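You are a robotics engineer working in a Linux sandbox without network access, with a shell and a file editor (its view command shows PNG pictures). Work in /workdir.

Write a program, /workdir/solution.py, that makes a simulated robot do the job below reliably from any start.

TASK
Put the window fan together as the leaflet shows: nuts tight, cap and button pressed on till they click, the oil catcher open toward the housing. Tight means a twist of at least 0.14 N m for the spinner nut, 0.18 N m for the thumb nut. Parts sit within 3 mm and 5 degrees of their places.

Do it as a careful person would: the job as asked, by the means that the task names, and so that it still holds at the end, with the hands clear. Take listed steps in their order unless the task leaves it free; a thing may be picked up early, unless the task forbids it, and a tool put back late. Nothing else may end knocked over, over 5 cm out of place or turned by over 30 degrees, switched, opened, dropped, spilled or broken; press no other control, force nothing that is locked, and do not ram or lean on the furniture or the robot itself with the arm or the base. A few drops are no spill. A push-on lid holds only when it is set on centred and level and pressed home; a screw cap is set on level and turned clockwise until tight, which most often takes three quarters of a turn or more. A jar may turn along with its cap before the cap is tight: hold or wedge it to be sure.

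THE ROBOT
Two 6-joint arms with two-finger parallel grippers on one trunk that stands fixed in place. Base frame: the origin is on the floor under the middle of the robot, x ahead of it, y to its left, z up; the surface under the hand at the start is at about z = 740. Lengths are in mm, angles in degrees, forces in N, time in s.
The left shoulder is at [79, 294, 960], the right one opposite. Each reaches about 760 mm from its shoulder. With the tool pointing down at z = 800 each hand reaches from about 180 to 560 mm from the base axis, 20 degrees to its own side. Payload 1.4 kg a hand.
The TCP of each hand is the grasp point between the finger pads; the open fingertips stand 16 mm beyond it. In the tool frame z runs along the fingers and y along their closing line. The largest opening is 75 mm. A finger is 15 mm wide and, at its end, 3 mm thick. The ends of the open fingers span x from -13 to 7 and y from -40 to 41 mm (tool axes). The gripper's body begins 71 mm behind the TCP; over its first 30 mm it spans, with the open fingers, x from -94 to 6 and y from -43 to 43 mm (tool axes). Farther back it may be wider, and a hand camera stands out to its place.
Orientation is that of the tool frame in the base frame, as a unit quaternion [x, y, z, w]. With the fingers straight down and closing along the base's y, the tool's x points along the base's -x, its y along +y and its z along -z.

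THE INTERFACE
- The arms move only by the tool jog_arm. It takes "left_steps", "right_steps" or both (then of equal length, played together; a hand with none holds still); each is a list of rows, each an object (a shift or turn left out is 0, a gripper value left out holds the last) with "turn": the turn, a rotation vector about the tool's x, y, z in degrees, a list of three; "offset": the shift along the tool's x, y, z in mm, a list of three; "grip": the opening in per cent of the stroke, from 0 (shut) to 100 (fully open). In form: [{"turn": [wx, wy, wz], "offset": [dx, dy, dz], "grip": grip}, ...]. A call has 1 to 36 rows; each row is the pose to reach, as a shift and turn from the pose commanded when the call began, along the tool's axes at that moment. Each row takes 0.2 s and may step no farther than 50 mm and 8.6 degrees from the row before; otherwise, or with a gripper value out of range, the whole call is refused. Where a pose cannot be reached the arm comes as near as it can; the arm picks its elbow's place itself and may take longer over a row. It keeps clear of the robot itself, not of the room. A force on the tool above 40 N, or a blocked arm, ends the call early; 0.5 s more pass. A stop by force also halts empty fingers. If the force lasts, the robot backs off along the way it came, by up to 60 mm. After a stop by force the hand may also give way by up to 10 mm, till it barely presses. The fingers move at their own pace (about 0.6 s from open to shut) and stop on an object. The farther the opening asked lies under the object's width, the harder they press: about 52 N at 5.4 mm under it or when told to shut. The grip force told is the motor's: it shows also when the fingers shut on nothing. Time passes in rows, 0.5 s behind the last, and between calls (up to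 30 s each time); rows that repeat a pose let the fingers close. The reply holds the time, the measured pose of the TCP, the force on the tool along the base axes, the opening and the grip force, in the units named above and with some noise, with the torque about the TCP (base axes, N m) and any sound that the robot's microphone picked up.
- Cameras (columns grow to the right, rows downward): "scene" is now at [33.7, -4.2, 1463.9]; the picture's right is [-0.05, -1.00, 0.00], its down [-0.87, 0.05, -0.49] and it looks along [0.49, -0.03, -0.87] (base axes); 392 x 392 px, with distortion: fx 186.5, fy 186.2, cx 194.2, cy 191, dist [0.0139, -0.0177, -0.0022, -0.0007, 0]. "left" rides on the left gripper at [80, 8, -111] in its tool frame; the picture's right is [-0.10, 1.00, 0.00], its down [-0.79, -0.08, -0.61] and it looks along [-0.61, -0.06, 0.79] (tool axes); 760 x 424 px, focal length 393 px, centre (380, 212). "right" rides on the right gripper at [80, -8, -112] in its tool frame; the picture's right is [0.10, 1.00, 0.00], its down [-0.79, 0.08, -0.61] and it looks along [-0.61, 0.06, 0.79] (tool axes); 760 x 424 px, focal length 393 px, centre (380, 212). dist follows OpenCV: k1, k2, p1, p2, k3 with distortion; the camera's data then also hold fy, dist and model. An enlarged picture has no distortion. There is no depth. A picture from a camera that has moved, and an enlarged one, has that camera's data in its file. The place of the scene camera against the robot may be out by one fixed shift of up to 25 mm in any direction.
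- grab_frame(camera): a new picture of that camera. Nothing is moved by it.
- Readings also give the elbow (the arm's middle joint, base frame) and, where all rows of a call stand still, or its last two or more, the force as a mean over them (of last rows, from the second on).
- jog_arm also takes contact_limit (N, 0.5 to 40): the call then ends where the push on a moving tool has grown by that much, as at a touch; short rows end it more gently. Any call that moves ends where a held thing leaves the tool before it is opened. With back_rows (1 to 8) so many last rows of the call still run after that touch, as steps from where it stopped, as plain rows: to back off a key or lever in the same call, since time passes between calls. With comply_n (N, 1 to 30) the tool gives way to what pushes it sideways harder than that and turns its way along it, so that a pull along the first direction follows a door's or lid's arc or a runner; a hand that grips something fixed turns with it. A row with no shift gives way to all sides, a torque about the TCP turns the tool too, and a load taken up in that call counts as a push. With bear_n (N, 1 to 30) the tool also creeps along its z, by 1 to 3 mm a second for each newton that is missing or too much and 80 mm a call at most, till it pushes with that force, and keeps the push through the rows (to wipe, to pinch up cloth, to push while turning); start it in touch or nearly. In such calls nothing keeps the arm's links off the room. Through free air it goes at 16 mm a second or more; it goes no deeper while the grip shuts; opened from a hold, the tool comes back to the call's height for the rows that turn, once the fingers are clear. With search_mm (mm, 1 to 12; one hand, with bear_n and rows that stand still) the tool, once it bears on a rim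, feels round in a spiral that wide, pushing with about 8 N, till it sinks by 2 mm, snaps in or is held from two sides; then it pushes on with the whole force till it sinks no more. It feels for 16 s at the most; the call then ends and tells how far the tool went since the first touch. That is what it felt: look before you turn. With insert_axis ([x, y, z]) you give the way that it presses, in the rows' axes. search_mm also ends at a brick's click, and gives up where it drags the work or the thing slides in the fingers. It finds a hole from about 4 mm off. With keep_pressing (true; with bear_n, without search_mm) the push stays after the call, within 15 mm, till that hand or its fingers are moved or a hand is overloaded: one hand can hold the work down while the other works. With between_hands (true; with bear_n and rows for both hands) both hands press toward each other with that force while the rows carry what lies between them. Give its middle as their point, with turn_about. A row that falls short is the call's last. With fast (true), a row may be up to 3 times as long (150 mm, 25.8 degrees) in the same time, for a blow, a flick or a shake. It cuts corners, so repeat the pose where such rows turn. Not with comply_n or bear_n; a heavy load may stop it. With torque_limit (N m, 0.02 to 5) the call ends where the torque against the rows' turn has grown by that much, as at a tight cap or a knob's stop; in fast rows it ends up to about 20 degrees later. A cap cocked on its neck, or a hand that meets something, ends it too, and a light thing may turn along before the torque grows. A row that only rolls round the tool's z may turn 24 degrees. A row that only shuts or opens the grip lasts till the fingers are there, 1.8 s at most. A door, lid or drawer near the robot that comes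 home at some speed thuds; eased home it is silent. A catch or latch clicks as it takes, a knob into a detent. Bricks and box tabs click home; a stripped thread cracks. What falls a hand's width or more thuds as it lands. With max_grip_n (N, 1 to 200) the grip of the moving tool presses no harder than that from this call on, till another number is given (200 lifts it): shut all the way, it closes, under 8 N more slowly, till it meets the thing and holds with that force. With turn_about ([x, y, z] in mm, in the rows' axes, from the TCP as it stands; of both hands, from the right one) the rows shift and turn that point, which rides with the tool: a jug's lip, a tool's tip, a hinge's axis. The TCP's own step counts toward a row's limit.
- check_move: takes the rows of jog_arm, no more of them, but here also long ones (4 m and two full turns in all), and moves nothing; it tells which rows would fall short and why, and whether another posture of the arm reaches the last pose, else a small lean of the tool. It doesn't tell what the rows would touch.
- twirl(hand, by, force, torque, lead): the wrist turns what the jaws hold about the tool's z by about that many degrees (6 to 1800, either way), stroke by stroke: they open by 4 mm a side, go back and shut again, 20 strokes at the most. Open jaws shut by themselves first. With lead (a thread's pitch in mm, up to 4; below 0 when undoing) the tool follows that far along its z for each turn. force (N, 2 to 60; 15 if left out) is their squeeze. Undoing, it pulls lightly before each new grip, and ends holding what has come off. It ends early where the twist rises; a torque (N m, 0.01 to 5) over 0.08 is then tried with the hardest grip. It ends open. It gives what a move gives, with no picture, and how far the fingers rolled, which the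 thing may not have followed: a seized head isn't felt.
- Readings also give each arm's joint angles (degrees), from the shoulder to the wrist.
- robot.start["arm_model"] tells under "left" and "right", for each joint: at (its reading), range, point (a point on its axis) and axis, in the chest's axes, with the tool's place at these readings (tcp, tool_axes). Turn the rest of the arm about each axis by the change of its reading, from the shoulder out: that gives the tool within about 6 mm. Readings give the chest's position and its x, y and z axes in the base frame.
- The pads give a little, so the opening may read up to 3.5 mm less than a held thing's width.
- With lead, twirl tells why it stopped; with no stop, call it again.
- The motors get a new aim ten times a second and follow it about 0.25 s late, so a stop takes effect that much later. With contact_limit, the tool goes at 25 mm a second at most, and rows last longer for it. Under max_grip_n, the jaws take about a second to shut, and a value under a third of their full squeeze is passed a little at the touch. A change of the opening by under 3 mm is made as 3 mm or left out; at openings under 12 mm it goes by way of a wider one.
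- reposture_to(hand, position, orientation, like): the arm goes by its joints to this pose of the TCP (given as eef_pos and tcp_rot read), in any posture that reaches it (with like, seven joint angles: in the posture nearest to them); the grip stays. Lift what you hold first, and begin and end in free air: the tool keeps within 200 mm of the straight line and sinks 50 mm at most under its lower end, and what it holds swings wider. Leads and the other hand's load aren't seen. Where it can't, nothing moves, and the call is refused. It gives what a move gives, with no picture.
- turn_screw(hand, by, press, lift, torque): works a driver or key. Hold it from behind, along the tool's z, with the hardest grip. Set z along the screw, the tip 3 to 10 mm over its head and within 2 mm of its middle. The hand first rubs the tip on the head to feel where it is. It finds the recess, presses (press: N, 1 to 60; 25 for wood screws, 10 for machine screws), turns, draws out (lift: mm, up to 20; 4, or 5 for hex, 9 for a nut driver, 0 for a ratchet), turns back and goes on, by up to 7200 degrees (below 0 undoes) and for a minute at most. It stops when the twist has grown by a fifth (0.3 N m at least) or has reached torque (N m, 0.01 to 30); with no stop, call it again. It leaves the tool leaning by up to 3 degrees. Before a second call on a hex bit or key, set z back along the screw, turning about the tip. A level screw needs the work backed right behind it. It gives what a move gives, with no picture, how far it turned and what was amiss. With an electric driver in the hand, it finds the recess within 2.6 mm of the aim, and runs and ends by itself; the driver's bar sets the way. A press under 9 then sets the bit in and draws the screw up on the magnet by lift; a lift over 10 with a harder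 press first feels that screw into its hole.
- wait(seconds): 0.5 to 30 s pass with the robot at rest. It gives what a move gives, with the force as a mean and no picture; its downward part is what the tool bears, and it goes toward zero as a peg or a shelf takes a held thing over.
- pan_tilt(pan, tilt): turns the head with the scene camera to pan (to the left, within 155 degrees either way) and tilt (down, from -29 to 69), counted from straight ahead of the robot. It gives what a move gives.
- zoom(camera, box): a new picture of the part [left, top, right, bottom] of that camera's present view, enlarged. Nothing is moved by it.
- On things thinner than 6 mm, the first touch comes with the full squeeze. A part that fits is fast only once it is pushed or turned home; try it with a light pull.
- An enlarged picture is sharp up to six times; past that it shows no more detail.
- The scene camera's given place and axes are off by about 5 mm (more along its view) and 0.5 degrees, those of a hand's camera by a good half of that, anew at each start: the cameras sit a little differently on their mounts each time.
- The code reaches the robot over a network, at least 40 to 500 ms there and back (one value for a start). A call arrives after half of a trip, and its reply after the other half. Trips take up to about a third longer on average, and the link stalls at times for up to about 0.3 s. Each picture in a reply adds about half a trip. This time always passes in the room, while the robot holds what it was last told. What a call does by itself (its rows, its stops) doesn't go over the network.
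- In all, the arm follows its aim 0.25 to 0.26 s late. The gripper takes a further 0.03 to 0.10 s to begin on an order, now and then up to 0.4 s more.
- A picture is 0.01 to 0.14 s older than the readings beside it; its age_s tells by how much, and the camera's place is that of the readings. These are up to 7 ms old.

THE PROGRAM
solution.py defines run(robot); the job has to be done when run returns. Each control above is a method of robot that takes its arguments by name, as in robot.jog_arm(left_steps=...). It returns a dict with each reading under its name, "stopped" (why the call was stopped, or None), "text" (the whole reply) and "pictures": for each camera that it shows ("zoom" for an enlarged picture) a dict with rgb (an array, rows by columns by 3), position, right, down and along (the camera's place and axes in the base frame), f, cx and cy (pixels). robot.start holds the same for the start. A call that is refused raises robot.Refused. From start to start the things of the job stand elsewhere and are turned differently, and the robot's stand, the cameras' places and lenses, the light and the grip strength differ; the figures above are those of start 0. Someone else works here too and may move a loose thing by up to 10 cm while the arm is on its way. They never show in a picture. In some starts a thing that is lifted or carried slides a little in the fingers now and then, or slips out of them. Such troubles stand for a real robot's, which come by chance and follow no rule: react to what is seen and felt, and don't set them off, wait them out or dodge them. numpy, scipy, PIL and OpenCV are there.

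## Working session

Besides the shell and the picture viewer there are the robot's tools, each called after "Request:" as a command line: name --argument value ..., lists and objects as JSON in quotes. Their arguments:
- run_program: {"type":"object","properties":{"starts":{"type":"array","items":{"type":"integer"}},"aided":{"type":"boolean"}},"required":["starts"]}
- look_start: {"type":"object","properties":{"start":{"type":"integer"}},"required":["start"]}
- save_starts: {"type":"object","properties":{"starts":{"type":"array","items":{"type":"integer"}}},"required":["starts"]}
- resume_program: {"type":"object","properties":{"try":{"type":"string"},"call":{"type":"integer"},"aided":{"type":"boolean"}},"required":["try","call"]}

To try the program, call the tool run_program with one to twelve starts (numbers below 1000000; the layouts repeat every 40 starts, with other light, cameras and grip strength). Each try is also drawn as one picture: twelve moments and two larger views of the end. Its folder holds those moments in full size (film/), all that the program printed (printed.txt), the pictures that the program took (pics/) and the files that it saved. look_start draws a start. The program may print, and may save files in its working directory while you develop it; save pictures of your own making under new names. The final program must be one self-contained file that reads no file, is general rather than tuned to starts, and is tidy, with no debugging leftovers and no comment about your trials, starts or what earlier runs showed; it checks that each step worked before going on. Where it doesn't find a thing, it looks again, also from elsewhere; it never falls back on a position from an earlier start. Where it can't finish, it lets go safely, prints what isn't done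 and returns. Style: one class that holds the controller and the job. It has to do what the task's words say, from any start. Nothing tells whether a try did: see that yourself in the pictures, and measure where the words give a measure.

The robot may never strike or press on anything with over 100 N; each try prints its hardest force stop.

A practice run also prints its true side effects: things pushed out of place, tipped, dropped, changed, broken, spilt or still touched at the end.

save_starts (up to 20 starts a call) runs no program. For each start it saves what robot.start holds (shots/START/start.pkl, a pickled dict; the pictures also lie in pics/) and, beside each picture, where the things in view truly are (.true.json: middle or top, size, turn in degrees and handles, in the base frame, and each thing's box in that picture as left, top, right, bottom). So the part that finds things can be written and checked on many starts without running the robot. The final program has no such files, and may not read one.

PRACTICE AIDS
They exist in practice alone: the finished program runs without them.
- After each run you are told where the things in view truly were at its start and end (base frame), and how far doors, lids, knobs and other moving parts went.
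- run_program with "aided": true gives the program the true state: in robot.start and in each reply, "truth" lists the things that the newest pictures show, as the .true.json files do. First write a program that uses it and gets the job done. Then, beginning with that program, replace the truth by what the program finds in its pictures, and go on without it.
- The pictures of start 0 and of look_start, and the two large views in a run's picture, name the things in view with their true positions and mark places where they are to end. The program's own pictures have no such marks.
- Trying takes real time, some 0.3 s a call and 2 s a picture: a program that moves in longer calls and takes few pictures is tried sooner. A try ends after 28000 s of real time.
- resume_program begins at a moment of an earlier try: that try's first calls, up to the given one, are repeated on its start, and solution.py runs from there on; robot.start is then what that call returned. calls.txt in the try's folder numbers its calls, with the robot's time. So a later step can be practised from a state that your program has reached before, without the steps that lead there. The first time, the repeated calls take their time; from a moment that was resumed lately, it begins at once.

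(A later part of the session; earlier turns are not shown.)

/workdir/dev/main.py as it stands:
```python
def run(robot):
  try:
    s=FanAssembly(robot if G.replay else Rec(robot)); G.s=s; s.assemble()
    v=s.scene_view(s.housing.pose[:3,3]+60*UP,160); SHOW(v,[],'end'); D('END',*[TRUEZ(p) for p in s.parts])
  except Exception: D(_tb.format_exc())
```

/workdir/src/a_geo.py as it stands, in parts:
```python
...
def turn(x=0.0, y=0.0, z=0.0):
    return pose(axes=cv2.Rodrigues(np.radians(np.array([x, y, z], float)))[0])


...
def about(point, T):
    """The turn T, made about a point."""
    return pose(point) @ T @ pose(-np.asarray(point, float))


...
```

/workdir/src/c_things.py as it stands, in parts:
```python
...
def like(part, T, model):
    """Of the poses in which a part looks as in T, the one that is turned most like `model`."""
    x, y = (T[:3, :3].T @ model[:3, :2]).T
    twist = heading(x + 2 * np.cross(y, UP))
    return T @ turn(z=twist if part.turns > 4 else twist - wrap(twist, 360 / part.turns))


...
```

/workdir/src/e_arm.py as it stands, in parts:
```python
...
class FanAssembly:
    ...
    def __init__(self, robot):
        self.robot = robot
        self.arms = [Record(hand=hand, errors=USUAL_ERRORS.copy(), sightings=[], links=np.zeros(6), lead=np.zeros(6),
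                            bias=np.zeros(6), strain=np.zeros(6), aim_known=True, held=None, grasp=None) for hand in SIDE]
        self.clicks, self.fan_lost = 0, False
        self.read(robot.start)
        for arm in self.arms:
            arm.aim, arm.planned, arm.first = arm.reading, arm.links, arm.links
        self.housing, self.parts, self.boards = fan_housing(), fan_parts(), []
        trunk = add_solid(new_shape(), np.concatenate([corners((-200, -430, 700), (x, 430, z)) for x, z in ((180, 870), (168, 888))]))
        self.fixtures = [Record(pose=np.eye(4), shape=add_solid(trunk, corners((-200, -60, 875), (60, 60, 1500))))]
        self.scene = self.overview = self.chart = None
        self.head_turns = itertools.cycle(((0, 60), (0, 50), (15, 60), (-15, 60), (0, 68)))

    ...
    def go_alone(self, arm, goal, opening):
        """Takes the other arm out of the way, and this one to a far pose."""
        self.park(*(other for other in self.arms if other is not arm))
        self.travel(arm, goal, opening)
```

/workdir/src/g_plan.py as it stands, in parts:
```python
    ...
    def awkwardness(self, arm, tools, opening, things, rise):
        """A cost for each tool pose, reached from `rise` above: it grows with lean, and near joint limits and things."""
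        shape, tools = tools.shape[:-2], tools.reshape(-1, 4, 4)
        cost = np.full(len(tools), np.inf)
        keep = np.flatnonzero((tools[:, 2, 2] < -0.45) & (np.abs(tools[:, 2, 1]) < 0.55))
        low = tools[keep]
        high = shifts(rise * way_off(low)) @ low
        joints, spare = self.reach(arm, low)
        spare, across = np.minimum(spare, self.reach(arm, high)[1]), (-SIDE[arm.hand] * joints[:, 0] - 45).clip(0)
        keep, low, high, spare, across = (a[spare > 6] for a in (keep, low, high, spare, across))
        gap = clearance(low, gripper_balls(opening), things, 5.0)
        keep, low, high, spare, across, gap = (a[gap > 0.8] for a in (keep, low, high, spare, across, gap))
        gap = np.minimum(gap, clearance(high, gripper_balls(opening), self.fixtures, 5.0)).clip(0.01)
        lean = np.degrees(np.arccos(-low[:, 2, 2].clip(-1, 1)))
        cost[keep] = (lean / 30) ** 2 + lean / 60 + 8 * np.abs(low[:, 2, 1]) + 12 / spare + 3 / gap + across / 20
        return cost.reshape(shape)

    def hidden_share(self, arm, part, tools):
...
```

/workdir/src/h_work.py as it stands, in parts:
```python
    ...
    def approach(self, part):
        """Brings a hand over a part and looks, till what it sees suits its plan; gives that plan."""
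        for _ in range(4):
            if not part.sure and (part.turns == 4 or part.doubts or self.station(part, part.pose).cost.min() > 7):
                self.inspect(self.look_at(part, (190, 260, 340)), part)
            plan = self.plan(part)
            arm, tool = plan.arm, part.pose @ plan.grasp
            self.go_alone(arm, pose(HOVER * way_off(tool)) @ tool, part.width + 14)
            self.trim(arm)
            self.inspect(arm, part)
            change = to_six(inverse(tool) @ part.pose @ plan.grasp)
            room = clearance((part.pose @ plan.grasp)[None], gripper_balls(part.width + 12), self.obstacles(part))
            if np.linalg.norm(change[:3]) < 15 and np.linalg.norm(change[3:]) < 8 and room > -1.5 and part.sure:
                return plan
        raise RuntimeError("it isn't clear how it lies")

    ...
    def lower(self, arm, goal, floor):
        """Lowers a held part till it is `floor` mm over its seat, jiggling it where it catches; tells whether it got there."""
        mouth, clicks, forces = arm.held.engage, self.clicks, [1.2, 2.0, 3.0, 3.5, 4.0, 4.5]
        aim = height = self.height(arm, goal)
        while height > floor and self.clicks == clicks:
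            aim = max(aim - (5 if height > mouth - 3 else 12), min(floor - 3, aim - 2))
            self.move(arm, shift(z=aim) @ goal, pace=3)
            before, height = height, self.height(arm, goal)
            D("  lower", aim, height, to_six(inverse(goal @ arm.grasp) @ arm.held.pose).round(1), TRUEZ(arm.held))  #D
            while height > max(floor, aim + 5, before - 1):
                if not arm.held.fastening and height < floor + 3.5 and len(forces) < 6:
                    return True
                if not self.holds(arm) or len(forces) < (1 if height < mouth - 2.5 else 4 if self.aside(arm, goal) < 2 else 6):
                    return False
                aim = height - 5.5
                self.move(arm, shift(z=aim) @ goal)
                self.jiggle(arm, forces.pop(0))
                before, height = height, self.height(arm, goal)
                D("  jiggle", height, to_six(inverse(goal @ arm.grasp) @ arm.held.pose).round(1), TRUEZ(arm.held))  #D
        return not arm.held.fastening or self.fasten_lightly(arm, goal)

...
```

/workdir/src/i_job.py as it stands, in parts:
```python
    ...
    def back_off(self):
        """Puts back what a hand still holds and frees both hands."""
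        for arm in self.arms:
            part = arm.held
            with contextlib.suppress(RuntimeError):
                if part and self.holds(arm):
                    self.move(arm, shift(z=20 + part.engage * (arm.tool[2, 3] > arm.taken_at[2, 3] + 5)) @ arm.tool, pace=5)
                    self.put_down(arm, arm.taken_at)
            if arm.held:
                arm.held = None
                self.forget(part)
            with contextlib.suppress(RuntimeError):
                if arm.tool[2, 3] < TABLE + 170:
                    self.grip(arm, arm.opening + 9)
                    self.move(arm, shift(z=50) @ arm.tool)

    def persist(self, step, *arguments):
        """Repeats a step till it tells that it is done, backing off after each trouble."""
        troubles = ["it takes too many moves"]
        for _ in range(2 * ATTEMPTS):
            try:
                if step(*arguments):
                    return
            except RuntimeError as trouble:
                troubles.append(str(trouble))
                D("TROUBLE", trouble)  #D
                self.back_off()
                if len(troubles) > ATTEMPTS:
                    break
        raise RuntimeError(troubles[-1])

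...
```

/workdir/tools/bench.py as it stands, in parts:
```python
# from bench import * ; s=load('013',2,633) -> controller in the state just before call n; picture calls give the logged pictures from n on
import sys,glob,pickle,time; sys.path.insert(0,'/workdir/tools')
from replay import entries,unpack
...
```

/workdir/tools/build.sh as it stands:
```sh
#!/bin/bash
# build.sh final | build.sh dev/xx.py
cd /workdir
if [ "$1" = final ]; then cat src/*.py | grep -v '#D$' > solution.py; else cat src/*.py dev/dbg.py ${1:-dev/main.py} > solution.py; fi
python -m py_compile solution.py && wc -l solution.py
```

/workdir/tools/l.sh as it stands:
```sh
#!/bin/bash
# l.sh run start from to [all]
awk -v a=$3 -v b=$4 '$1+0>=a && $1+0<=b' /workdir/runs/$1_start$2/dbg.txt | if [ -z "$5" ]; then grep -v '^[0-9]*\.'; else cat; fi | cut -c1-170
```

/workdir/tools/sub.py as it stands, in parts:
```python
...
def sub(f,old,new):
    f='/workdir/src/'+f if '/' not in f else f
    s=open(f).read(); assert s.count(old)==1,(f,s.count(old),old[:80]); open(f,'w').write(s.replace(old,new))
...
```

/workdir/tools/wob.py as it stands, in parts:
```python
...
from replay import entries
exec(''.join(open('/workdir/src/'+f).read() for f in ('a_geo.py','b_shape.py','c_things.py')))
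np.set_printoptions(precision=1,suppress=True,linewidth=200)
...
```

View /workdir/tmp/m.png

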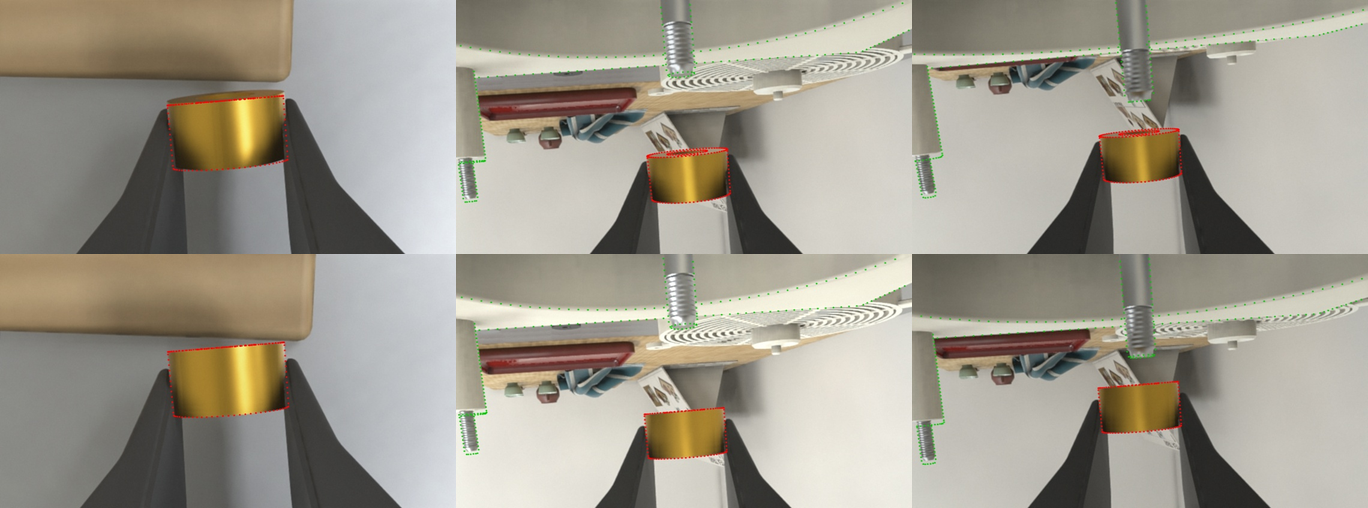

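```bash
cd /workdir && tools/l.sh 020 63 1065 1128 all | grep -v "settle\|spot\|  free"; tools/l.sh 020 55 135 170 all | grep -v "settle\|spot [^b]\|found [^b]\|  free\|sight\|errors"
```

```text
1065  seat using 0.94 244 [-0.8 -0.2 -0.6 -0. ] guard 0.79 605 [-0.7 -0.3 -0.8 -0.1] part 0.84 [-0.9 -0.3 0.5 -0.4 -0.4 -0. ]
1065  gap [-0. -0. -0.5] 0.64 
1065 FAR thumb nut -1.48 -0.48 [-0.1 0.1 -0.5]
1065 DONE thumb nut  t 2033.50
1065 plan guard cap 9.46 direct 9.46 pick 2.97 place 3.87 True
1065   way right [0. 0. 10.] 25 [15. 26. 134. 12. 2. -104.] [40. 55. 48. 55. 0. 6.]
1068.   options 23/-179:45,0.99 23/-179:45,0.99 23/-179:45,0.99
1068 inspect guard cap 0.99 [ 392.8 -256.1 753.4] tilt 23 dir -179 yaw 150.2
1068 plan guard cap 8.95 direct 8.95 pick 1.50 place 3.87 True
1068   way right [0. 0. 10.] -25 [6. 43. 99. 44. -1. 6.] [51. 62. 43. 72. 23. -104.]
1071.   options 31/-172:54,1.00 30/-166:53,1.00 28/177:53,1.00
1071 inspect guard cap 1.00 [ 391.4 -255.1 754.6] tilt 31 dir -172 yaw 148.8
1071 plan guard cap 9.12 direct 9.12 pick 1.61 place 3.87 True
1071   way right [0. 0. 10.] -30 [5. 40. 104. 40. -4. 3.] [52. 60. 48. 67. 28. -104.]
1073.   options 24/179:58,1.00 24/179:58,1.00 24/178:58,1.00
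1073 inspect guard cap 1.00 [ 391.2 -255.7 754.3] tilt 24 dir 179 yaw 150.0
1073 plan guard cap 8.80 direct 8.80 pick 1.22 place 3.87 True
1073   way right [0. 0. 10.] -25 [6. 42. 101. 43. -0. 6.] [51. 62. 43. 72. 23. -104.]
1075.   options 31/-169:55,1.00 30/-166:55,1.00 31/-174:55,1.00
1075 inspect guard cap 1.00 [ 390.9 -255.8 754.8] tilt 31 dir -169 yaw 149.1
1075 TROUBLE it isn't clear how it lies
1077 plan guard cap 9.24 direct 9.24 pick 1.75 place 3.87 True
1077   way right [0. 0. 10.] -25 [7. 35. 111. 31. -0. -4.] [51. 62. 43. 72. 23. -104.]
1080.   options 23/177:54,0.99 23/177:53,0.98 22/178:51,0.96
1080 inspect guard cap 0.99 [ 391.7 -256.4 753.9] tilt 23 dir 177 yaw 150.2
1080 plan guard cap 9.00 direct 9.00 pick 1.51 place 3.87 True
1080   way right [0. 0. 10.] -25 [6. 42. 100. 44. 1. 7.] [51. 62. 43. 72. 23. -104.]
1082.   options 31/-174:55,1.00 30/-169:55,1.00 20/-175:54,1.00
1082 inspect guard cap 1.00 [ 390.7 -255.3 754.8] tilt 31 dir -174 yaw 149.0
1082 plan guard cap 8.88 direct 8.88 pick 1.29 place 3.87 True
1082   way right [0. 0. 10.] -30 [5. 40. 104. 39. -3. 4.] [52. 60. 48. 67. 28. -104.]
1084.   options 24/178:58,1.00 24/178:57,1.00 24/178:57,1.00
1084 inspect guard cap 1.00 [ 391.2 -255.7 754.3] tilt 24 dir 178 yaw 150.2
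1087  gripped 32.30 [0.2 0.1 -0.1 -0.2 0.1 -0. ]
1089 held guard cap 0.97 [0.05 0.13 0.11 -0.52 2.11 0.03] 32.30
1090 watch 0.96 [458.1 58.1 804.5] tilt 0 dir -156 yaw -84.2
1095  seat using 0.94 57 [1.2 -1.7 -0.8 -0.2] guard 0.88 509 [1.9 -2. -1.7 -0.4] part 0.97 [-0. -0. 0.1 -0.8 0.2 0.1]
1099  seat using 0.88 60 [0.6 -1.2 -0. -0.1] guard 0.85 489 [1.6 -1.2 -0.8 -0.3] part 0.95 [0. -0.1 0. -2.7 0.4 0.2]
1101   lower 4.32 2.43 [0.6 -0. 2.4 0.1 -0.2 0.2] 
1102   press 8 [-1.7 0.8 2. -0.2 -0.2 -0.5] [0.6, 3.5, 7.6]
1103   press 16 [-3. 3.4 4.2 -0.6 -0.1 -0.9] [-0.6, 1.5, 17.2]
1103   on -2.95 3.69 
1108  seat using 0.84 58 [0.8 -1.4 -0.7 -0.1] guard 0.86 541 [1.4 -1.4 -1.2 -0.3] part 0.98 [-0.4 1.2 1.3 -0.8 3.5 0. ]
1108  gap [0.6 -0.6 3.9] 3.09 
1108 look left 2.77 [-30. 27. 78. 54. 2. 1.]
1114  seat using 0.92 81 [-0.2 0. -0.2 0.2] guard 0.91 599 [0.7 -0.1 -1.1 -0.1] part 0.82 [-0.7 0.4 -2.3 -0.6 -0.2 0. ]
1114  gap [-0.6 -0.1 1.7] 0.65 
1114 FAR guard cap 3.89 1.66 [-0.6 1.3 0.1]
1119 TEXT ['heard: snap']
1119   press 12 [1.7 -0.3 2.5 -0. 0.4 0.2] [1.9, 0.1, 11.6]
1124  seat using 0.83 48 [-0.6 -0.6 -0.4 -0. ] guard 0.92 547 [0.1 -0.9 -1.1 -0.2] part 0.88 [-0.8 0.1 -1. -0.3 0.5 -0. ]
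1124  gap [-0.3 0.4 0.6] 0.40 
1124 look left 2.77 [-30. 27. 79. 53. 2. 1.]
1128  seat using 0.93 85 [-0.5 -0.4 -0.3 0.1] guard 0.89 597 [0.4 -0.9 -1.1 -0.4] part 0.93 [-0.8 -0.1 -0.2 -0.6 -0.1 -0. ]
1128  gap [-0.3 0.2 0.5] 0.74 
1128 FAR guard cap 0.60 0.46 [0.3 0. -0. ]
1128 DONE guard cap  t 2144.20
1128 look left 3.27 [13. -10. 139. 36. 15. 41.]
137 watch 0.89 [459.4 -98. 804.5] tilt 0 dir -153 yaw -91.5
147 watch 0.90 [459.4 -98. 804.5] tilt 0 dir -154 yaw -91.5
147 plan speed button 11.09 direct 9.42 pick 1.27 place 2.63 False
147   way right [0. 0. 11.] -35 [1. 50. 73. 58. -41. -85.] [-46. 44. 118. 31. -33. 74.]
150.   options 59/-88:-3,0.35 54/-91:-6,0.33 72/-89:-6,0.33
150 MISS speed button 0.37
151.   options 73/-83:-8,0.30 66/-81:-7,0.29 74/-92:-9,0.28
151 MISS speed button 0.30
151 TROUBLE it isn't where it was
153 plan brass spacer 4.26 direct 4.26 pick 1.26 place 1.53 True
153   way right [0. 0. 10.] -10 [48. 74. 41. 66. -10. 101.] [35. 54. 73. 54. 10. -91.]
157.   options 1/-27:80,1.00 1/-34:80,1.00 1/-27:80,1.00
157 inspect brass spacer 1.00 [349.4 141.9 746.7] tilt 1 dir -27 yaw -0.0
165  gripped 20.70 [0.5 0.8 -0.4 -0.1 0.1 -0.2]
167 held brass spacer 1.00 [-0.93 0.13 0.22 0.38 -0.15 -0.17] 20.70
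168 watch 0.43 [459.4 -98. 804.5] tilt 0 dir -154 yaw -91.5
```

```bash
cd /workdir && python3 - <<'E'
import sys,re; sys.path.insert(0,'/workdir/tools')
from sub import sub, fn
sub('c_things.py','''    x, y = (T[:3, :3].T @ model[:3, :2]).T
''','''    T = T @ about(part.middle, turn(y=180 * (part.reversible and T[:3, 2] @ model[:3, 2] < 0)))
    x, y = (T[:3, :3].T @ model[:3, :2]).T
''')
sub('h_work.py','''        for _ in range(4):
            if not part.sure and''','''        for play in (8, 10, 14, 18):
            if not part.sure and''')
sub('h_work.py','np.linalg.norm(change[3:]) < 8 and','np.linalg.norm(change[3:]) < play and')
sub('h_work.py','''                if not arm.held.fastening and height < floor + 3.5 and len(forces) < 6:
''','''                if not arm.held.fastening and len(forces) < 6 and height < max(floor + 3.5, mouth / 4 * (len(forces) < 3)):
''')
sub('e_arm.py','strain=np.zeros(6), aim_known=True,','strain=np.zeros(6), mishaps=[], aim_known=True,')
sub('g_plan.py','''        """A cost for each tool pose, reached from `rise` above: it grows with lean, and near joint limits and things."""''','''        """A cost for each tool pose, reached from `rise` above: it grows with lean, and near joint limits, things and mishaps."""''')
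sub('g_plan.py','''        return cost.reshape(shape)
''','''        for mishap in arm.mishaps:
            cost += 1.5 * np.exp(-(((tools - mishap) / (0.5, 0.5, 0.5, 80)) ** 2).sum((1, 2)))
        return cost.reshape(shape)
''')
sub('i_job.py','''        """Puts back what a hand still holds and frees both hands."""
        for arm in self.arms:
''','''        """Notes where the trouble came, puts back what a hand still holds and frees both hands."""
        for arm in self.arms:
            arm.mishaps.append(arm.tool)
''')
sub('i_job.py','''        troubles = ["it takes too many moves"]
''','''        troubles = ["it takes too many moves"]
        for arm in self.arms:
            arm.mishaps.clear()
''')
E
grep -n "like(" src/*.py | cut -c1-200; cat src/a_geo.py | head -120
```

```text
src/c_things.py:171:def like(part, T, model):
src/f_look.py:109:            return like(part, T, part.last)
src/f_look.py:223:                part.pose, part.sure = like(part, found.pose, part.pose), part.sure or telling(found.pose)
src/h_work.py:243:        return like(part, seat, goal @ arm.grasp) @ inverse(arm.grasp)
src/h_work.py:249:        goal = like(part, self.housing.pose @ part.seat, tool @ arm.grasp) @ inverse(arm.grasp)
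src/h_work.py:266:        home = like(part, self.housing.pose @ part.seat, part.pose)
src/h_work.py:275:        turned = np.linalg.norm(to_six(inverse(like(part, seat, found.pose)) @ found.pose)[3:])
"""Puts the window fan together as its leaflet shows."""
import contextlib
import functools
import itertools
import re
from types import SimpleNamespace as Record

import cv2
import numpy as np
from scipy.optimize import least_squares
from scipy.spatial import ConvexHull
from scipy.spatial.transform import Rotation

# ---------------------------------------------------------------- poses (4 x 4, mm and degrees)

UP = np.array([0.0, 0.0, 1.0])


def unit(v):
    v = np.asarray(v, float)
    return v / np.maximum(np.linalg.norm(v, axis=-1, keepdims=True), 1e-9)


def pose(position=(0, 0, 0), axes=None):
    T = np.eye(4)
    T[:3, 3] = position
    if axes is not None:
        T[:3, :3] = axes
    return T


def shift(x=0.0, y=0.0, z=0.0):
    return pose((x, y, z))


def turn(x=0.0, y=0.0, z=0.0):
    return pose(axes=cv2.Rodrigues(np.radians(np.array([x, y, z], float)))[0])


def inverse(T):
    return pose(-T[:3, :3].T @ T[:3, 3], T[:3, :3].T)


def carry(T, points):
    return np.asarray(points, float) @ T[:3, :3].T + T[:3, 3]


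def from_six(v):
    """The pose of a shift and a rotation vector."""
    return pose(v[:3], turn(*v[3:])[:3, :3])


def to_six(T):
    return np.r_[T[:3, 3], Rotation.from_matrix(T[:3, :3]).as_rotvec(degrees=True)]


def heading(v):
    return np.degrees(np.arctan2(v[1], v[0]))


def angle(a, b):
    return np.degrees(np.arccos(np.clip(unit(a) @ unit(b), -1, 1)))


def wrap(a, period=360.0):
    return (a + period / 2) % period - period / 2


def swing(a, b):
    """The shortest turn that takes direction a to direction b."""
    axis = np.cross(a, b)
    if np.linalg.norm(axis) < 1e-9:
        axis = np.cross(a, (0.6, 0.8, 0.01))
    return turn(*unit(axis) * angle(a, b))


def about(point, T):
    """The turn T, made about a point."""
    return pose(point) @ T @ pose(-np.asarray(point, float))


def between(A, B, part):
    return A @ from_six(to_six(inverse(A) @ B) * part)


def tool_down(yaw=0.0, tilt=0.0):
    """The tool pointing down, the backs of its fingers toward `yaw`, their tips swung that way by `tilt`."""
    return turn(z=yaw) @ turn(y=180 - tilt)


def grid(*axes):
    return np.array(list(itertools.product(*axes)), float)


def shifts(offsets):
    T = np.tile(np.eye(4), (len(offsets), 1, 1))
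    T[:, :3, 3] = offsets
    return T


# ---------------------------------------------------------------- the arms' geometry

SIDE = {"left": 1.0, "right": -1.0}
JOINT_LOW = np.array([-140.0, -88.0, 22.0, -88.0, -88.0, -118.0])
JOINT_HIGH = np.array([140.0, 118.0, 175.0, 88.0, 88.0, 118.0])
UPPER_ARM, FOREARM, FOREARM_CRANK, WRIST_LINK = 264.0, 245.0, 60.0, 73.9
TCP_FROM_WRIST = np.array([44.0, 0.0, 166.3])
JOINT_AXES = (2, 1, 1, 1, 0, 2)
LINKS = ((20.0, 0, 0), (0, 0, UPPER_ARM), (-FOREARM_CRANK, 0, FOREARM), (0, 0, WRIST_LINK), (0, 0, 0), TCP_FROM_WRIST)
LINK_WEIGHTS = ((1, 12.2, (0, 0, 130)), (2, 8.3, (-54, 0, 120)), (3, 4.5, (0, 0, 55)), (4, 3.4, (0, 0, 10)),
                (5, 5.9, (0, 0, 75)))
JOINT_GIVE = np.array([0.05, 0.05, 0.04, 0.33, 0.3, 0.3])  # degrees per N m, not seen by the readings
SERVO_GIVE = np.degrees(1 / np.array([80.0, 80.0, 80.0, 10.0, 10.0, 10.0]))  # degrees per N m, reading against command
FRICTION_LAG = np.array([0.2, 0.6, 0.4, 0.45, 0.3, 0.3])
BACKLASH = np.array([0.18, 0.04, 0.0, 0.0, 0.08, 0.06])
CAMERA_MOUNT = {"left": (80.043, 7.837, -111.769, -28.408, -31.356, 91.723),
                "right": (79.978, -7.769, -111.949, -30.552, -27.691, 81.102)}
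# An arm's errors: the zero of each joint, the pose of its base, the pose of its camera.
ERROR_SPREAD = np.array([0.5, 0.6, 0.6, 3.0, 1.5, 3.0, 15, 15, 15, 0.5, 0.5, 0.1, 2.5, 2.5, 2.5, 0.3, 0.3, 0.3])
USUAL_ERRORS = np.r_[np.zeros(10), -1.0, np.zeros(7)]
```

```bash
cd /workdir
grep -n "sightings" tools/bench.py; tools/build.sh
```

```text
2079 solution.py
```

Request:
run_program --starts '[61,63,40,43,44,45,46,49,51,52,54,56]'

```text
start 61: the program ran to its end; ended at 1703 s after 881 calls; force stops 0; side effects: none; picture: runs/021_start61/film.png
truly, at the start (base frame, mm): window fan housing middle [548.0, -138.0, 799.0], turned -90.0 degrees; brass spacer middle [442.0, 3.0, 751.0], turned -179.0 degrees; grease ring middle [642.0, 198.0, 776.0], turned -90.0 degrees; fan wheel middle [355.0, 135.0, 760.0], turned -173.0 degrees; red washer middle [686.0, 52.0, 760.0], turned -90.0 degrees; fan guard middle [560.0, -512.0, 780.0], turned 15.0 degrees; oil catcher middle [368.0, 264.0, 765.0], turned -35.0 degrees; spinner nut middle [491.0, -317.0, 763.0], turned 128.0 degrees; thumb nut middle [407.0, -545.0, 758.0], turned -104.0 degrees; thumb nut middle [354.0, -439.0, 748.0], turned 122.0 degrees; guard cap middle [310.0, -344.0, 746.0], turned -77.0 degrees; speed button middle [359.0, -489.0, 750.0], turned -8.0 degrees; fan wheel board middle [577.0, 158.0, 751.0], turned -90.0 degrees; fan guard board middle [572.0, -412.0, 745.0], turned -90.0 degrees
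truly, at the end (base frame, mm): window fan housing middle [469.0, -129.0, 799.0], turned -87.0 degrees; grease ring middle [490.0, -127.0, 796.0], turned -135.0 degrees; fan wheel middle [492.0, -127.0, 793.0], turned -19.0 degrees; fan guard middle [491.0, -128.0, 837.0], turned 93.0 degrees; oil catcher middle [369.0, -96.0, 775.0], turned -87.0 degrees; spinner nut middle [490.0, -128.0, 826.0], turned -29.0 degrees; thumb nut middle [412.0, -216.0, 854.0], turned -86.0 degrees; thumb nut middle [568.0, -40.0, 854.0], turned 122.0 degrees; guard cap middle [491.0, -128.0, 867.0], turned 96.0 degrees; speed button middle [364.0, -170.0, 786.0], turned 175.0 degrees
The fan is put together.

start 63: the program ran to its end; ended at 1777 s after 956 calls; force stops 0; side effects: none; picture: runs/021_start63/film.png
truly, at the start (base frame, mm): window fan housing middle [560.0, 54.0, 799.0], turned -86.0 degrees; brass spacer middle [412.0, 488.0, 751.0], turned -174.0 degrees; grease ring middle [697.0, 376.0, 776.0], turned 83.0 degrees; fan wheel middle [494.0, 294.0, 765.0], turned -104.0 degrees; fan guard middle [619.0, -210.0, 780.0], turned -90.0 degrees; oil catcher middle [356.0, 298.0, 765.0], turned -127.0 degrees; spinner nut middle [410.0, -102.0, 763.0], turned 155.0 degrees; thumb nut middle [487.0, -224.0, 758.0], turned 166.0 degrees; thumb nut middle [452.0, -293.0, 758.0], turned -104.0 degrees; guard cap middle [388.0, -260.0, 753.0], turned -51.0 degrees; speed button middle [380.0, -331.0, 750.0], turned -69.0 degrees; fan guard board middle [564.0, -230.0, 745.0], turned -90.0 degrees; fan wheel board middle [564.0, 340.0, 751.0], turned -90.0 degrees
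truly, at the end (base frame, mm): window fan housing middle [456.0, 52.0, 799.0], turned -85.0 degrees; grease ring middle [476.0, 54.0, 796.0], turned 33.0 degrees; fan wheel middle [477.0, 53.0, 793.0], turned -119.0 degrees; fan guard middle [477.0, 54.0, 837.0], turned -85.0 degrees; oil catcher middle [355.0, 82.0, 775.0], turned -85.0 degrees; spinner nut middle [476.0, 54.0, 826.0], turned -169.0 degrees; thumb nut middle [551.0, 145.0, 854.0], turned 94.0 degrees; thumb nut middle [401.0, -36.0, 854.0], turned -53.0 degrees; guard cap middle [477.0, 54.0, 867.0], turned 107.0 degrees; speed button middle [351.0, 8.0, 786.0], turned 75.0 degrees
The fan is put together.

start 40: the program ran to its end; ended at 1020 s after 477 calls; force stops 0; side effects: none; picture: runs/021_start40/film.png
truly, at the start (base frame, mm): window fan housing middle [567.0, -34.0, 799.0], turned -84.0 degrees; brass spacer middle [263.0, 256.0, 746.0], turned -143.0 degrees; grease ring middle [681.0, 306.0, 776.0], turned -108.0 degrees; fan wheel middle [477.0, 181.0, 765.0], turned -90.0 degrees; red washer middle [674.0, 135.0, 760.0], turned -90.0 degrees; fan guard middle [589.0, -365.0, 780.0], turned 95.0 degrees; oil catcher middle [353.0, 356.0, 753.0], turned -93.0 degrees; spinner nut middle [364.0, -190.0, 753.0], turned 23.0 degrees; thumb nut middle [390.0, -240.0, 752.0], turned -101.0 degrees; thumb nut middle [414.0, -296.0, 758.0], turned 109.0 degrees; guard cap middle [343.0, -347.0, 746.0], turned 89.0 degrees; speed button middle [493.0, -197.0, 760.0], turned 71.0 degrees; fan wheel board middle [564.0, 240.0, 751.0], turned -90.0 degrees; fan guard board middle [564.0, -330.0, 745.0], turned -90.0 degrees
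truly, at the end (base frame, mm): window fan housing middle [461.0, -44.0, 799.0], turned -86.0 degrees; grease ring middle [481.0, -43.0, 796.0], turned 164.0 degrees; fan wheel middle [484.0, -44.0, 793.0], turned -62.0 degrees; red washer middle [482.0, -42.0, 810.0], turned -106.0 degrees; fan guard middle [573.0, -331.0, 780.0], turned 101.0 degrees; oil catcher middle [353.0, 356.0, 753.0], turned -93.0 degrees; spinner nut middle [355.0, -190.0, 753.0], turned 22.0 degrees; thumb nut middle [367.0, -239.0, 753.0], turned -85.0 degrees; thumb nut middle [395.0, -286.0, 758.0], turned 115.0 degrees; guard cap middle [343.0, -347.0, 746.0], turned 89.0 degrees; speed button middle [465.0, -180.0, 760.0], turned 76.0 degrees
Not done: spinner nut, fan guard, thumb nut, thumb nut, guard cap, oil catcher, speed button. With the first of these, it isn't where it was.

start 43: the program ran to its end; ended at 1907 s after 897 calls; force stops 0; side effects: none; picture: runs/021_start43/film.png
truly, at the start (base frame, mm): window fan housing middle [558.0, -53.0, 799.0], turned -88.0 degrees; brass spacer middle [312.0, 348.0, 746.0], turned 73.0 degrees; grease ring middle [674.0, 355.0, 774.0], turned -74.0 degrees; fan wheel middle [350.0, 189.0, 759.0], turned 159.0 degrees; red washer middle [674.0, 132.0, 760.0], turned -90.0 degrees; fan guard middle [621.0, -313.0, 780.0], turned -90.0 degrees; oil catcher middle [515.0, 179.0, 775.0], turned 99.0 degrees; spinner nut middle [412.0, -204.0, 763.0], turned -12.0 degrees; thumb nut middle [340.0, -243.0, 748.0], turned -2.0 degrees; thumb nut middle [467.0, -401.0, 758.0], turned 31.0 degrees; guard cap middle [356.0, -450.0, 746.0], turned -123.0 degrees; speed button middle [451.0, -279.0,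 760.0], turned -70.0 degrees; fan guard board middle [566.0, -333.0, 745.0], turned -90.0 degrees; fan wheel board middle [563.0, 237.0, 751.0], turned -90.0 degrees
truly, at the end (base frame, mm): window fan housing middle [452.0, -49.0, 799.0], turned -86.0 degrees; grease ring middle [473.0, -48.0, 796.0], turned -114.0 degrees; fan wheel middle [471.0, -46.0, 793.0], turned 120.0 degrees; fan guard middle [474.0, -48.0, 837.0], turned -87.0 degrees; oil catcher middle [352.0, -16.0, 775.0], turned -87.0 degrees; spinner nut middle [473.0, -47.0, 826.0], turned 20.0 degrees; thumb nut middle [396.0, -135.0, 854.0], turned 98.0 degrees; thumb nut middle [551.0, 41.0, 854.0], turned -173.0 degrees; guard cap middle [474.0, -48.0, 867.0], turned -99.0 degrees; speed button middle [347.0, -90.0, 786.0], turned 144.0 degrees
The fan is put together.

start 44: the program ran to its end; ended at 1798 s after 887 calls; force stops 0; side effects: none; picture: runs/021_start44/film.png
truly, at the start (base frame, mm): window fan housing middle [563.0, -4.0, 799.0], turned -86.0 degrees; brass spacer middle [422.0, 413.0, 756.0], turned -54.0 degrees; grease ring middle [630.0, 439.0, 775.0], turned 15.0 degrees; fan wheel middle [495.0, 197.0, 765.0], turned 93.0 degrees; red washer middle [674.0, 185.0, 760.0], turned -90.0 degrees; fan guard middle [608.0, -306.0, 780.0], turned 92.0 degrees; oil catcher middle [365.0, 222.0, 765.0], turned 63.0 degrees; spinner nut middle [425.0, -158.0, 763.0], turned -178.0 degrees; thumb nut middle [342.0, -303.0, 748.0], turned -79.0 degrees; thumb nut middle [468.0, -201.0, 758.0], turned -90.0 degrees; guard cap middle [422.0, -385.0, 756.0], turned -176.0 degrees; speed button middle [371.0, -182.0, 750.0], turned -1.0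 degrees; fan wheel board middle [564.0, 290.0, 751.0], turned -90.0 degrees; fan guard board middle [564.0, -280.0, 745.0], turned -90.0 degrees
truly, at the end (base frame, mm): window fan housing middle [445.0, 4.0, 799.0], turned -88.0 degrees; grease ring middle [466.0, 6.0, 796.0], turned -27.0 degrees; fan wheel middle [465.0, 6.0, 793.0], turned 86.0 degrees; fan guard middle [466.0, 4.0, 837.0], turned 92.0 degrees; oil catcher middle [347.0, 39.0, 775.0], turned -88.0 degrees; spinner nut middle [466.0, 5.0, 826.0], turned -107.0 degrees; thumb nut middle [546.0, 91.0, 854.0], turned -79.0 degrees; thumb nut middle [387.0, -81.0, 854.0], turned 38.0 degrees; guard cap middle [466.0, 4.0, 867.0], turned -155.0 degrees; speed button middle [339.0, -35.0, 786.0], turned 161.0 degrees
The fan is put together.

start 45: the program ran to its end; ended at 1858 s after 867 calls; force stops 0; side effects: none; picture: runs/021_start45/film.png
truly, at the start (base frame, mm): window fan housing middle [568.0, -130.0, 799.0], turned -91.0 degrees; brass spacer middle [277.0, 51.0, 746.0], turned 39.0 degrees; grease ring middle [694.0, 208.0, 776.0], turned 165.0 degrees; fan wheel middle [444.0, 89.0, 765.0], turned 0.0 degrees; red washer middle [674.0, 35.0, 760.0], turned -90.0 degrees; fan guard middle [619.0, -410.0, 780.0], turned -90.0 degrees; oil catcher middle [414.0, 265.0, 775.0], turned 45.0 degrees; spinner nut middle [481.0, -280.0, 759.0], turned -103.0 degrees; thumb nut middle [353.0, -441.0, 748.0], turned 89.0 degrees; thumb nut middle [514.0, -554.0, 758.0], turned -75.0 degrees; guard cap middle [447.0, -393.0, 756.0], turned -60.0 degrees; speed button middle [359.0, -324.0, 750.0], turned -90.0 degrees; fan wheel board middle [564.0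, 140.0, 751.0], turned -90.0 degrees; fan guard board middle [564.0, -430.0, 745.0], turned -90.0 degrees
truly, at the end (base frame, mm): window fan housing middle [467.0, -142.0, 799.0], turned -92.0 degrees; grease ring middle [488.0, -141.0, 796.0], turned 124.0 degrees; fan wheel middle [490.0, -141.0, 793.0], turned -6.0 degrees; red washer middle [488.0, -142.0, 810.0], turned -129.0 degrees; fan guard middle [489.0, -142.0, 837.0], turned -92.0 degrees; oil catcher middle [371.0, -98.0, 775.0], turned -92.0 degrees; spinner nut middle [488.0, -142.0, 826.0], turned 157.0 degrees; thumb nut middle [573.0, -61.0, 854.0], turned 84.0 degrees; thumb nut middle [403.0, -223.0, 854.0], turned -100.0 degrees; guard cap middle [489.0, -142.0, 867.0], turned 160.0 degrees; speed button middle [358.0, -174.0, 786.0], turned 88.0 degrees
The fan is put together.

start 46: the program ran to its end; ended at 1909 s after 880 calls; force stops 0; side effects: none; picture: runs/021_start46/film.png
truly, at the start (base frame, mm): window fan housing middle [553.0, 12.0, 799.0], turned -87.0 degrees; brass spacer middle [413.0, 404.0, 756.0], turned -31.0 degrees; grease ring middle [661.0, 381.0, 776.0], turned -131.0 degrees; fan wheel middle [421.0, 233.0, 765.0], turned 160.0 degrees; red washer middle [672.0, 204.0, 760.0], turned -89.0 degrees; fan guard middle [637.0, -337.0, 780.0], turned -178.0 degrees; oil catcher middle [494.0, 391.0, 775.0], turned -89.0 degrees; spinner nut middle [405.0, -286.0, 763.0], turned 31.0 degrees; thumb nut middle [371.0, -153.0, 748.0], turned 70.0 degrees; thumb nut middle [342.0, -369.0, 748.0], turned 32.0 degrees; guard cap middle [490.0, -286.0, 756.0], turned 130.0 degrees; speed button middle [340.0, -213.0, 750.0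], turned -170.0 degrees; fan wheel board middle [560.0, 307.0, 751.0], turned -89.0 degrees; red lacquer tray middle [434.0, -735.0, 749.0], turned -90.0 degrees; fan guard board middle [568.0, -263.0, 745.0], turned -89.0 degrees
truly, at the end (base frame, mm): window fan housing middle [459.0, 20.0, 799.0], turned -86.0 degrees; grease ring middle [481.0, 21.0, 796.0], turned -172.0 degrees; fan wheel middle [482.0, 21.0, 793.0], turned -56.0 degrees; fan guard middle [480.0, 22.0, 837.0], turned -87.0 degrees; oil catcher middle [359.0, 54.0, 775.0], turned -87.0 degrees; spinner nut middle [480.0, 21.0, 826.0], turned 34.0 degrees; thumb nut middle [402.0, -67.0, 854.0], turned 108.0 degrees; thumb nut middle [558.0, 109.0, 854.0], turned -175.0 degrees; guard cap middle [480.0, 22.0, 867.0], turned -166.0 degrees; speed button middle [353.0, -22.0, 786.0], turned 24.0 degrees
The fan is put together.

start 49: the program ran to its end; ended at 1711 s after 850 calls; force stops 0; side effects: none; picture: runs/021_start49/film.png
truly, at the start (base frame, mm): window fan housing middle [553.0, -158.0, 799.0], turned -95.0 degrees; brass spacer middle [511.0, 61.0, 756.0], turned -61.0 degrees; grease ring middle [669.0, 215.0, 776.0], turned 172.0 degrees; fan wheel middle [363.0, 64.0, 761.0], turned -84.0 degrees; red washer middle [674.0, 35.0, 760.0], turned -90.0 degrees; fan guard middle [619.0, -410.0, 780.0], turned -90.0 degrees; oil catcher middle [354.0, 204.0, 753.0], turned -75.0 degrees; spinner nut middle [483.0, -395.0, 763.0], turned -146.0 degrees; thumb nut middle [418.0, -580.0, 752.0], turned 35.0 degrees; thumb nut middle [381.0, -286.0, 748.0], turned 156.0 degrees; guard cap middle [324.0, -319.0, 746.0], turned 177.0 degrees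; speed button middle [357.0, -454.0, 750.0], turned -11.0 degrees; fan wheel board middle [564.0, 140.0, 751.0], turned -90.0 degrees
truly, at the end (base frame, mm): window fan housing middle [467.0, -145.0, 799.0], turned -95.0 degrees; grease ring middle [487.0, -147.0, 796.0], turned 161.0 degrees; fan wheel middle [489.0, -144.0, 793.0], turned 22.0 degrees; red washer middle [488.0, -147.0, 810.0], turned -131.0 degrees; fan guard middle [489.0, -147.0, 837.0], turned -95.0 degrees; oil catcher middle [374.0, -96.0, 775.0], turned -94.0 degrees; spinner nut middle [488.0, -147.0, 826.0], turned 79.0 degrees; thumb nut middle [399.0, -222.0, 854.0], turned 178.0 degrees; thumb nut middle [578.0, -71.0, 854.0], turned -167.0 degrees; guard cap middle [489.0, -147.0, 867.0], turned -8.0 degrees; speed button middle [357.0, -170.0, 786.0], turned 143.0 degrees
The fan is put together.

start 51: the program ran to its end; ended at 1974 s after 910 calls; force stops 0; side effects: none; picture: runs/021_start51/film.png
truly, at the start (base frame, mm): window fan housing middle [602.0, -100.0, 799.0], turned -90.0 degrees; grease ring middle [750.0, 256.0, 776.0], turned 21.0 degrees; fan wheel middle [418.0, 196.0, 761.0], turned -30.0 degrees; red washer middle [724.0, 85.0, 760.0], turned -90.0 degrees; fan guard middle [669.0, -360.0, 780.0], turned -90.0 degrees; oil catcher middle [420.0, 336.0, 765.0], turned 72.0 degrees; spinner nut middle [390.0, -287.0, 753.0], turned 88.0 degrees; thumb nut middle [406.0, -497.0, 748.0], turned 64.0 degrees; thumb nut middle [498.0, -321.0, 758.0], turned 150.0 degrees; guard cap middle [409.0, -380.0, 746.0], turned 104.0 degrees; speed button middle [534.0, -259.0, 760.0], turned 174.0 degrees; fan wheel board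 middle [614.0, 190.0, 751.0], turned -90.0 degrees; fan guard board middle [614.0, -380.0, 745.0], turned -90.0 degrees
truly, at the end (base frame, mm): window fan housing middle [461.0, -96.0, 799.0], turned -90.0 degrees; grease ring middle [483.0, -96.0, 796.0], turned -48.0 degrees; fan wheel middle [484.0, -95.0, 793.0], turned -51.0 degrees; fan guard middle [483.0, -96.0, 837.0], turned -90.0 degrees; oil catcher middle [362.0, -57.0, 775.0], turned -90.0 degrees; spinner nut middle [482.0, -95.0, 826.0], turned 168.0 degrees; thumb nut middle [565.0, -12.0, 854.0], turned 177.0 degrees; thumb nut middle [400.0, -179.0, 854.0], turned -61.0 degrees; guard cap middle [483.0, -96.0, 867.0], turned 85.0 degrees; speed button middle [354.0, -131.0, 786.0], turned -145.0 degrees
The fan is put together.

start 52: the program ran to its end; ended at 1713 s after 990 calls; force stops 0; side effects: none; picture: runs/021_start52/film.png
truly, at the start (base frame, mm): window fan housing middle [544.0, -95.0, 799.0], turned -90.0 degrees; brass spacer middle [315.0, 287.0, 746.0], turned 21.0 degrees; grease ring middle [656.0, 267.0, 776.0], turned 117.0 degrees; fan wheel middle [412.0, 139.0, 765.0], turned 142.0 degrees; red washer middle [672.0, 100.0, 760.0], turned -88.0 degrees; fan guard middle [659.0, -463.0, 780.0], turned 81.0 degrees; oil catcher middle [438.0, 331.0, 775.0], turned -25.0 degrees; spinner nut middle [366.0, -322.0, 753.0], turned 86.0 degrees; thumb nut middle [358.0, -274.0, 748.0], turned 102.0 degrees; thumb nut middle [510.0, -397.0, 758.0], turned 171.0 degrees; guard cap middle [427.0, -524.0, 753.0], turned -111.0 degrees; speed button middle [450.0, -261.0, 760.0], turned 84.0 degrees; fan wheel board middle [558.0,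 201.0, 751.0], turned -88.0 degrees; fan guard board middle [579.0, -369.0, 745.0], turned -88.0 degrees
truly, at the end (base frame, mm): window fan housing middle [473.0, -86.0, 799.0], turned -92.0 degrees; grease ring middle [493.0, -86.0, 796.0], turned 81.0 degrees; fan wheel middle [493.0, -86.0, 793.0], turned 111.0 degrees; fan guard middle [495.0, -87.0, 837.0], turned 88.0 degrees; oil catcher middle [377.0, -44.0, 775.0], turned -92.0 degrees; spinner nut middle [494.0, -86.0, 826.0], turned -143.0 degrees; thumb nut middle [409.0, -167.0, 854.0], turned 99.0 degrees; thumb nut middle [580.0, -6.0, 854.0], turned -117.0 degrees; guard cap middle [495.0, -87.0, 867.0], turned 9.0 degrees; speed button middle [364.0, -118.0, 786.0], turned -77.0 degrees
The fan is put together.

start 54: the program ran to its end; ended at 2006 s after 1013 calls; force stops 0; side effects: none; picture: runs/021_start54/film.png
truly, at the start (base frame, mm): window fan housing middle [551.0, 5.0, 799.0], turned -91.0 degrees; brass spacer middle [358.0, 149.0, 746.0], turned 81.0 degrees; grease ring middle [703.0, 364.0, 775.0], turned 82.0 degrees; fan wheel middle [484.0, 301.0, 765.0], turned 178.0 degrees; red washer middle [673.0, 183.0, 760.0], turned -89.0 degrees; fan guard middle [625.0, -263.0, 780.0], turned -89.0 degrees; oil catcher middle [354.0, 276.0, 765.0], turned 95.0 degrees; spinner nut middle [438.0, -232.0, 763.0], turned 94.0 degrees; thumb nut middle [495.0, -266.0, 758.0], turned 29.0 degrees; thumb nut middle [360.0, -155.0, 748.0], turned 155.0 degrees; guard cap middle [465.0, -424.0, 756.0], turned -108.0 degrees; speed button middle [422.0, -336.0, 760.0], turned -98.0 degrees; fan wheel board middle [561.0, 286.0, 751.0], turned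 -89.0 degrees; fan guard board middle [570.0, -284.0, 745.0], turned -89.0 degrees; red lacquer tray middle [434.0, -735.0, 749.0], turned -90.0 degrees
truly, at the end (base frame, mm): window fan housing middle [459.0, 5.0, 799.0], turned -92.0 degrees; grease ring middle [482.0, 4.0, 796.0], turned 10.0 degrees; fan wheel middle [481.0, 5.0, 793.0], turned -13.0 degrees; fan guard middle [481.0, 3.0, 837.0], turned -92.0 degrees; oil catcher middle [363.0, 47.0, 775.0], turned -93.0 degrees; spinner nut middle [480.0, 4.0, 826.0], turned -157.0 degrees; thumb nut middle [395.0, -76.0, 854.0], turned 90.0 degrees; thumb nut middle [566.0, 84.0, 854.0], turned -146.0 degrees; guard cap middle [481.0, 3.0, 867.0], turned 108.0 degrees; speed button middle [350.0, -27.0, 786.0], turned 39.0 degrees
The fan is put together.

start 56: the program ran to its end; ended at 1916 s after 1117 calls; force stops 0; side effects: none; picture: runs/021_start56/film.png
truly, at the start (base frame, mm): window fan housing middle [554.0, 47.0, 799.0], turned -92.0 degrees; grease ring middle [727.0, 370.0, 776.0], turned -171.0 degrees; fan wheel middle [394.0, 271.0, 764.0], turned 172.0 degrees; red washer middle [680.0, 214.0, 760.0], turned -89.0 degrees; fan guard middle [686.0, -304.0, 780.0], turned 8.0 degrees; oil catcher middle [492.0, 441.0, 775.0], turned 38.0 degrees; spinner nut middle [493.0, -307.0, 763.0], turned 5.0 degrees; thumb nut middle [354.0, -226.0, 748.0], turned 129.0 degrees; thumb nut middle [464.0, -362.0, 758.0], turned -134.0 degrees; guard cap middle [363.0, -163.0, 746.0], turned 83.0 degrees; speed button middle [486.0, -183.0, 760.0], turned -109.0 degrees; fan wheel board middle [569.0, 318.0, 751.0], turned -89.0 degrees; red lacquer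 tray middle [434.0, -685.0, 749.0], turned -90.0 degrees; fan guard board middle [575.0, -252.0, 745.0], turned -89.0 degrees
truly, at the end (base frame, mm): window fan housing middle [484.0, 30.0, 799.0], turned -93.0 degrees; grease ring middle [505.0, 29.0, 796.0], turned 169.0 degrees; fan wheel middle [506.0, 30.0, 793.0], turned 0.0 degrees; fan guard middle [505.0, 28.0, 837.0], turned 87.0 degrees; oil catcher middle [388.0, 75.0, 775.0], turned -93.0 degrees; spinner nut middle [505.0, 29.0, 826.0], turned 62.0 degrees; thumb nut middle [418.0, -50.0, 854.0], turned 142.0 degrees; thumb nut middle [592.0, 107.0, 854.0], turned -31.0 degrees; guard cap middle [505.0, 28.0, 867.0], turned 130.0 degrees; speed button middle [374.0, 0.0, 786.0], turned -71.0 degrees
The fan is put together.
```

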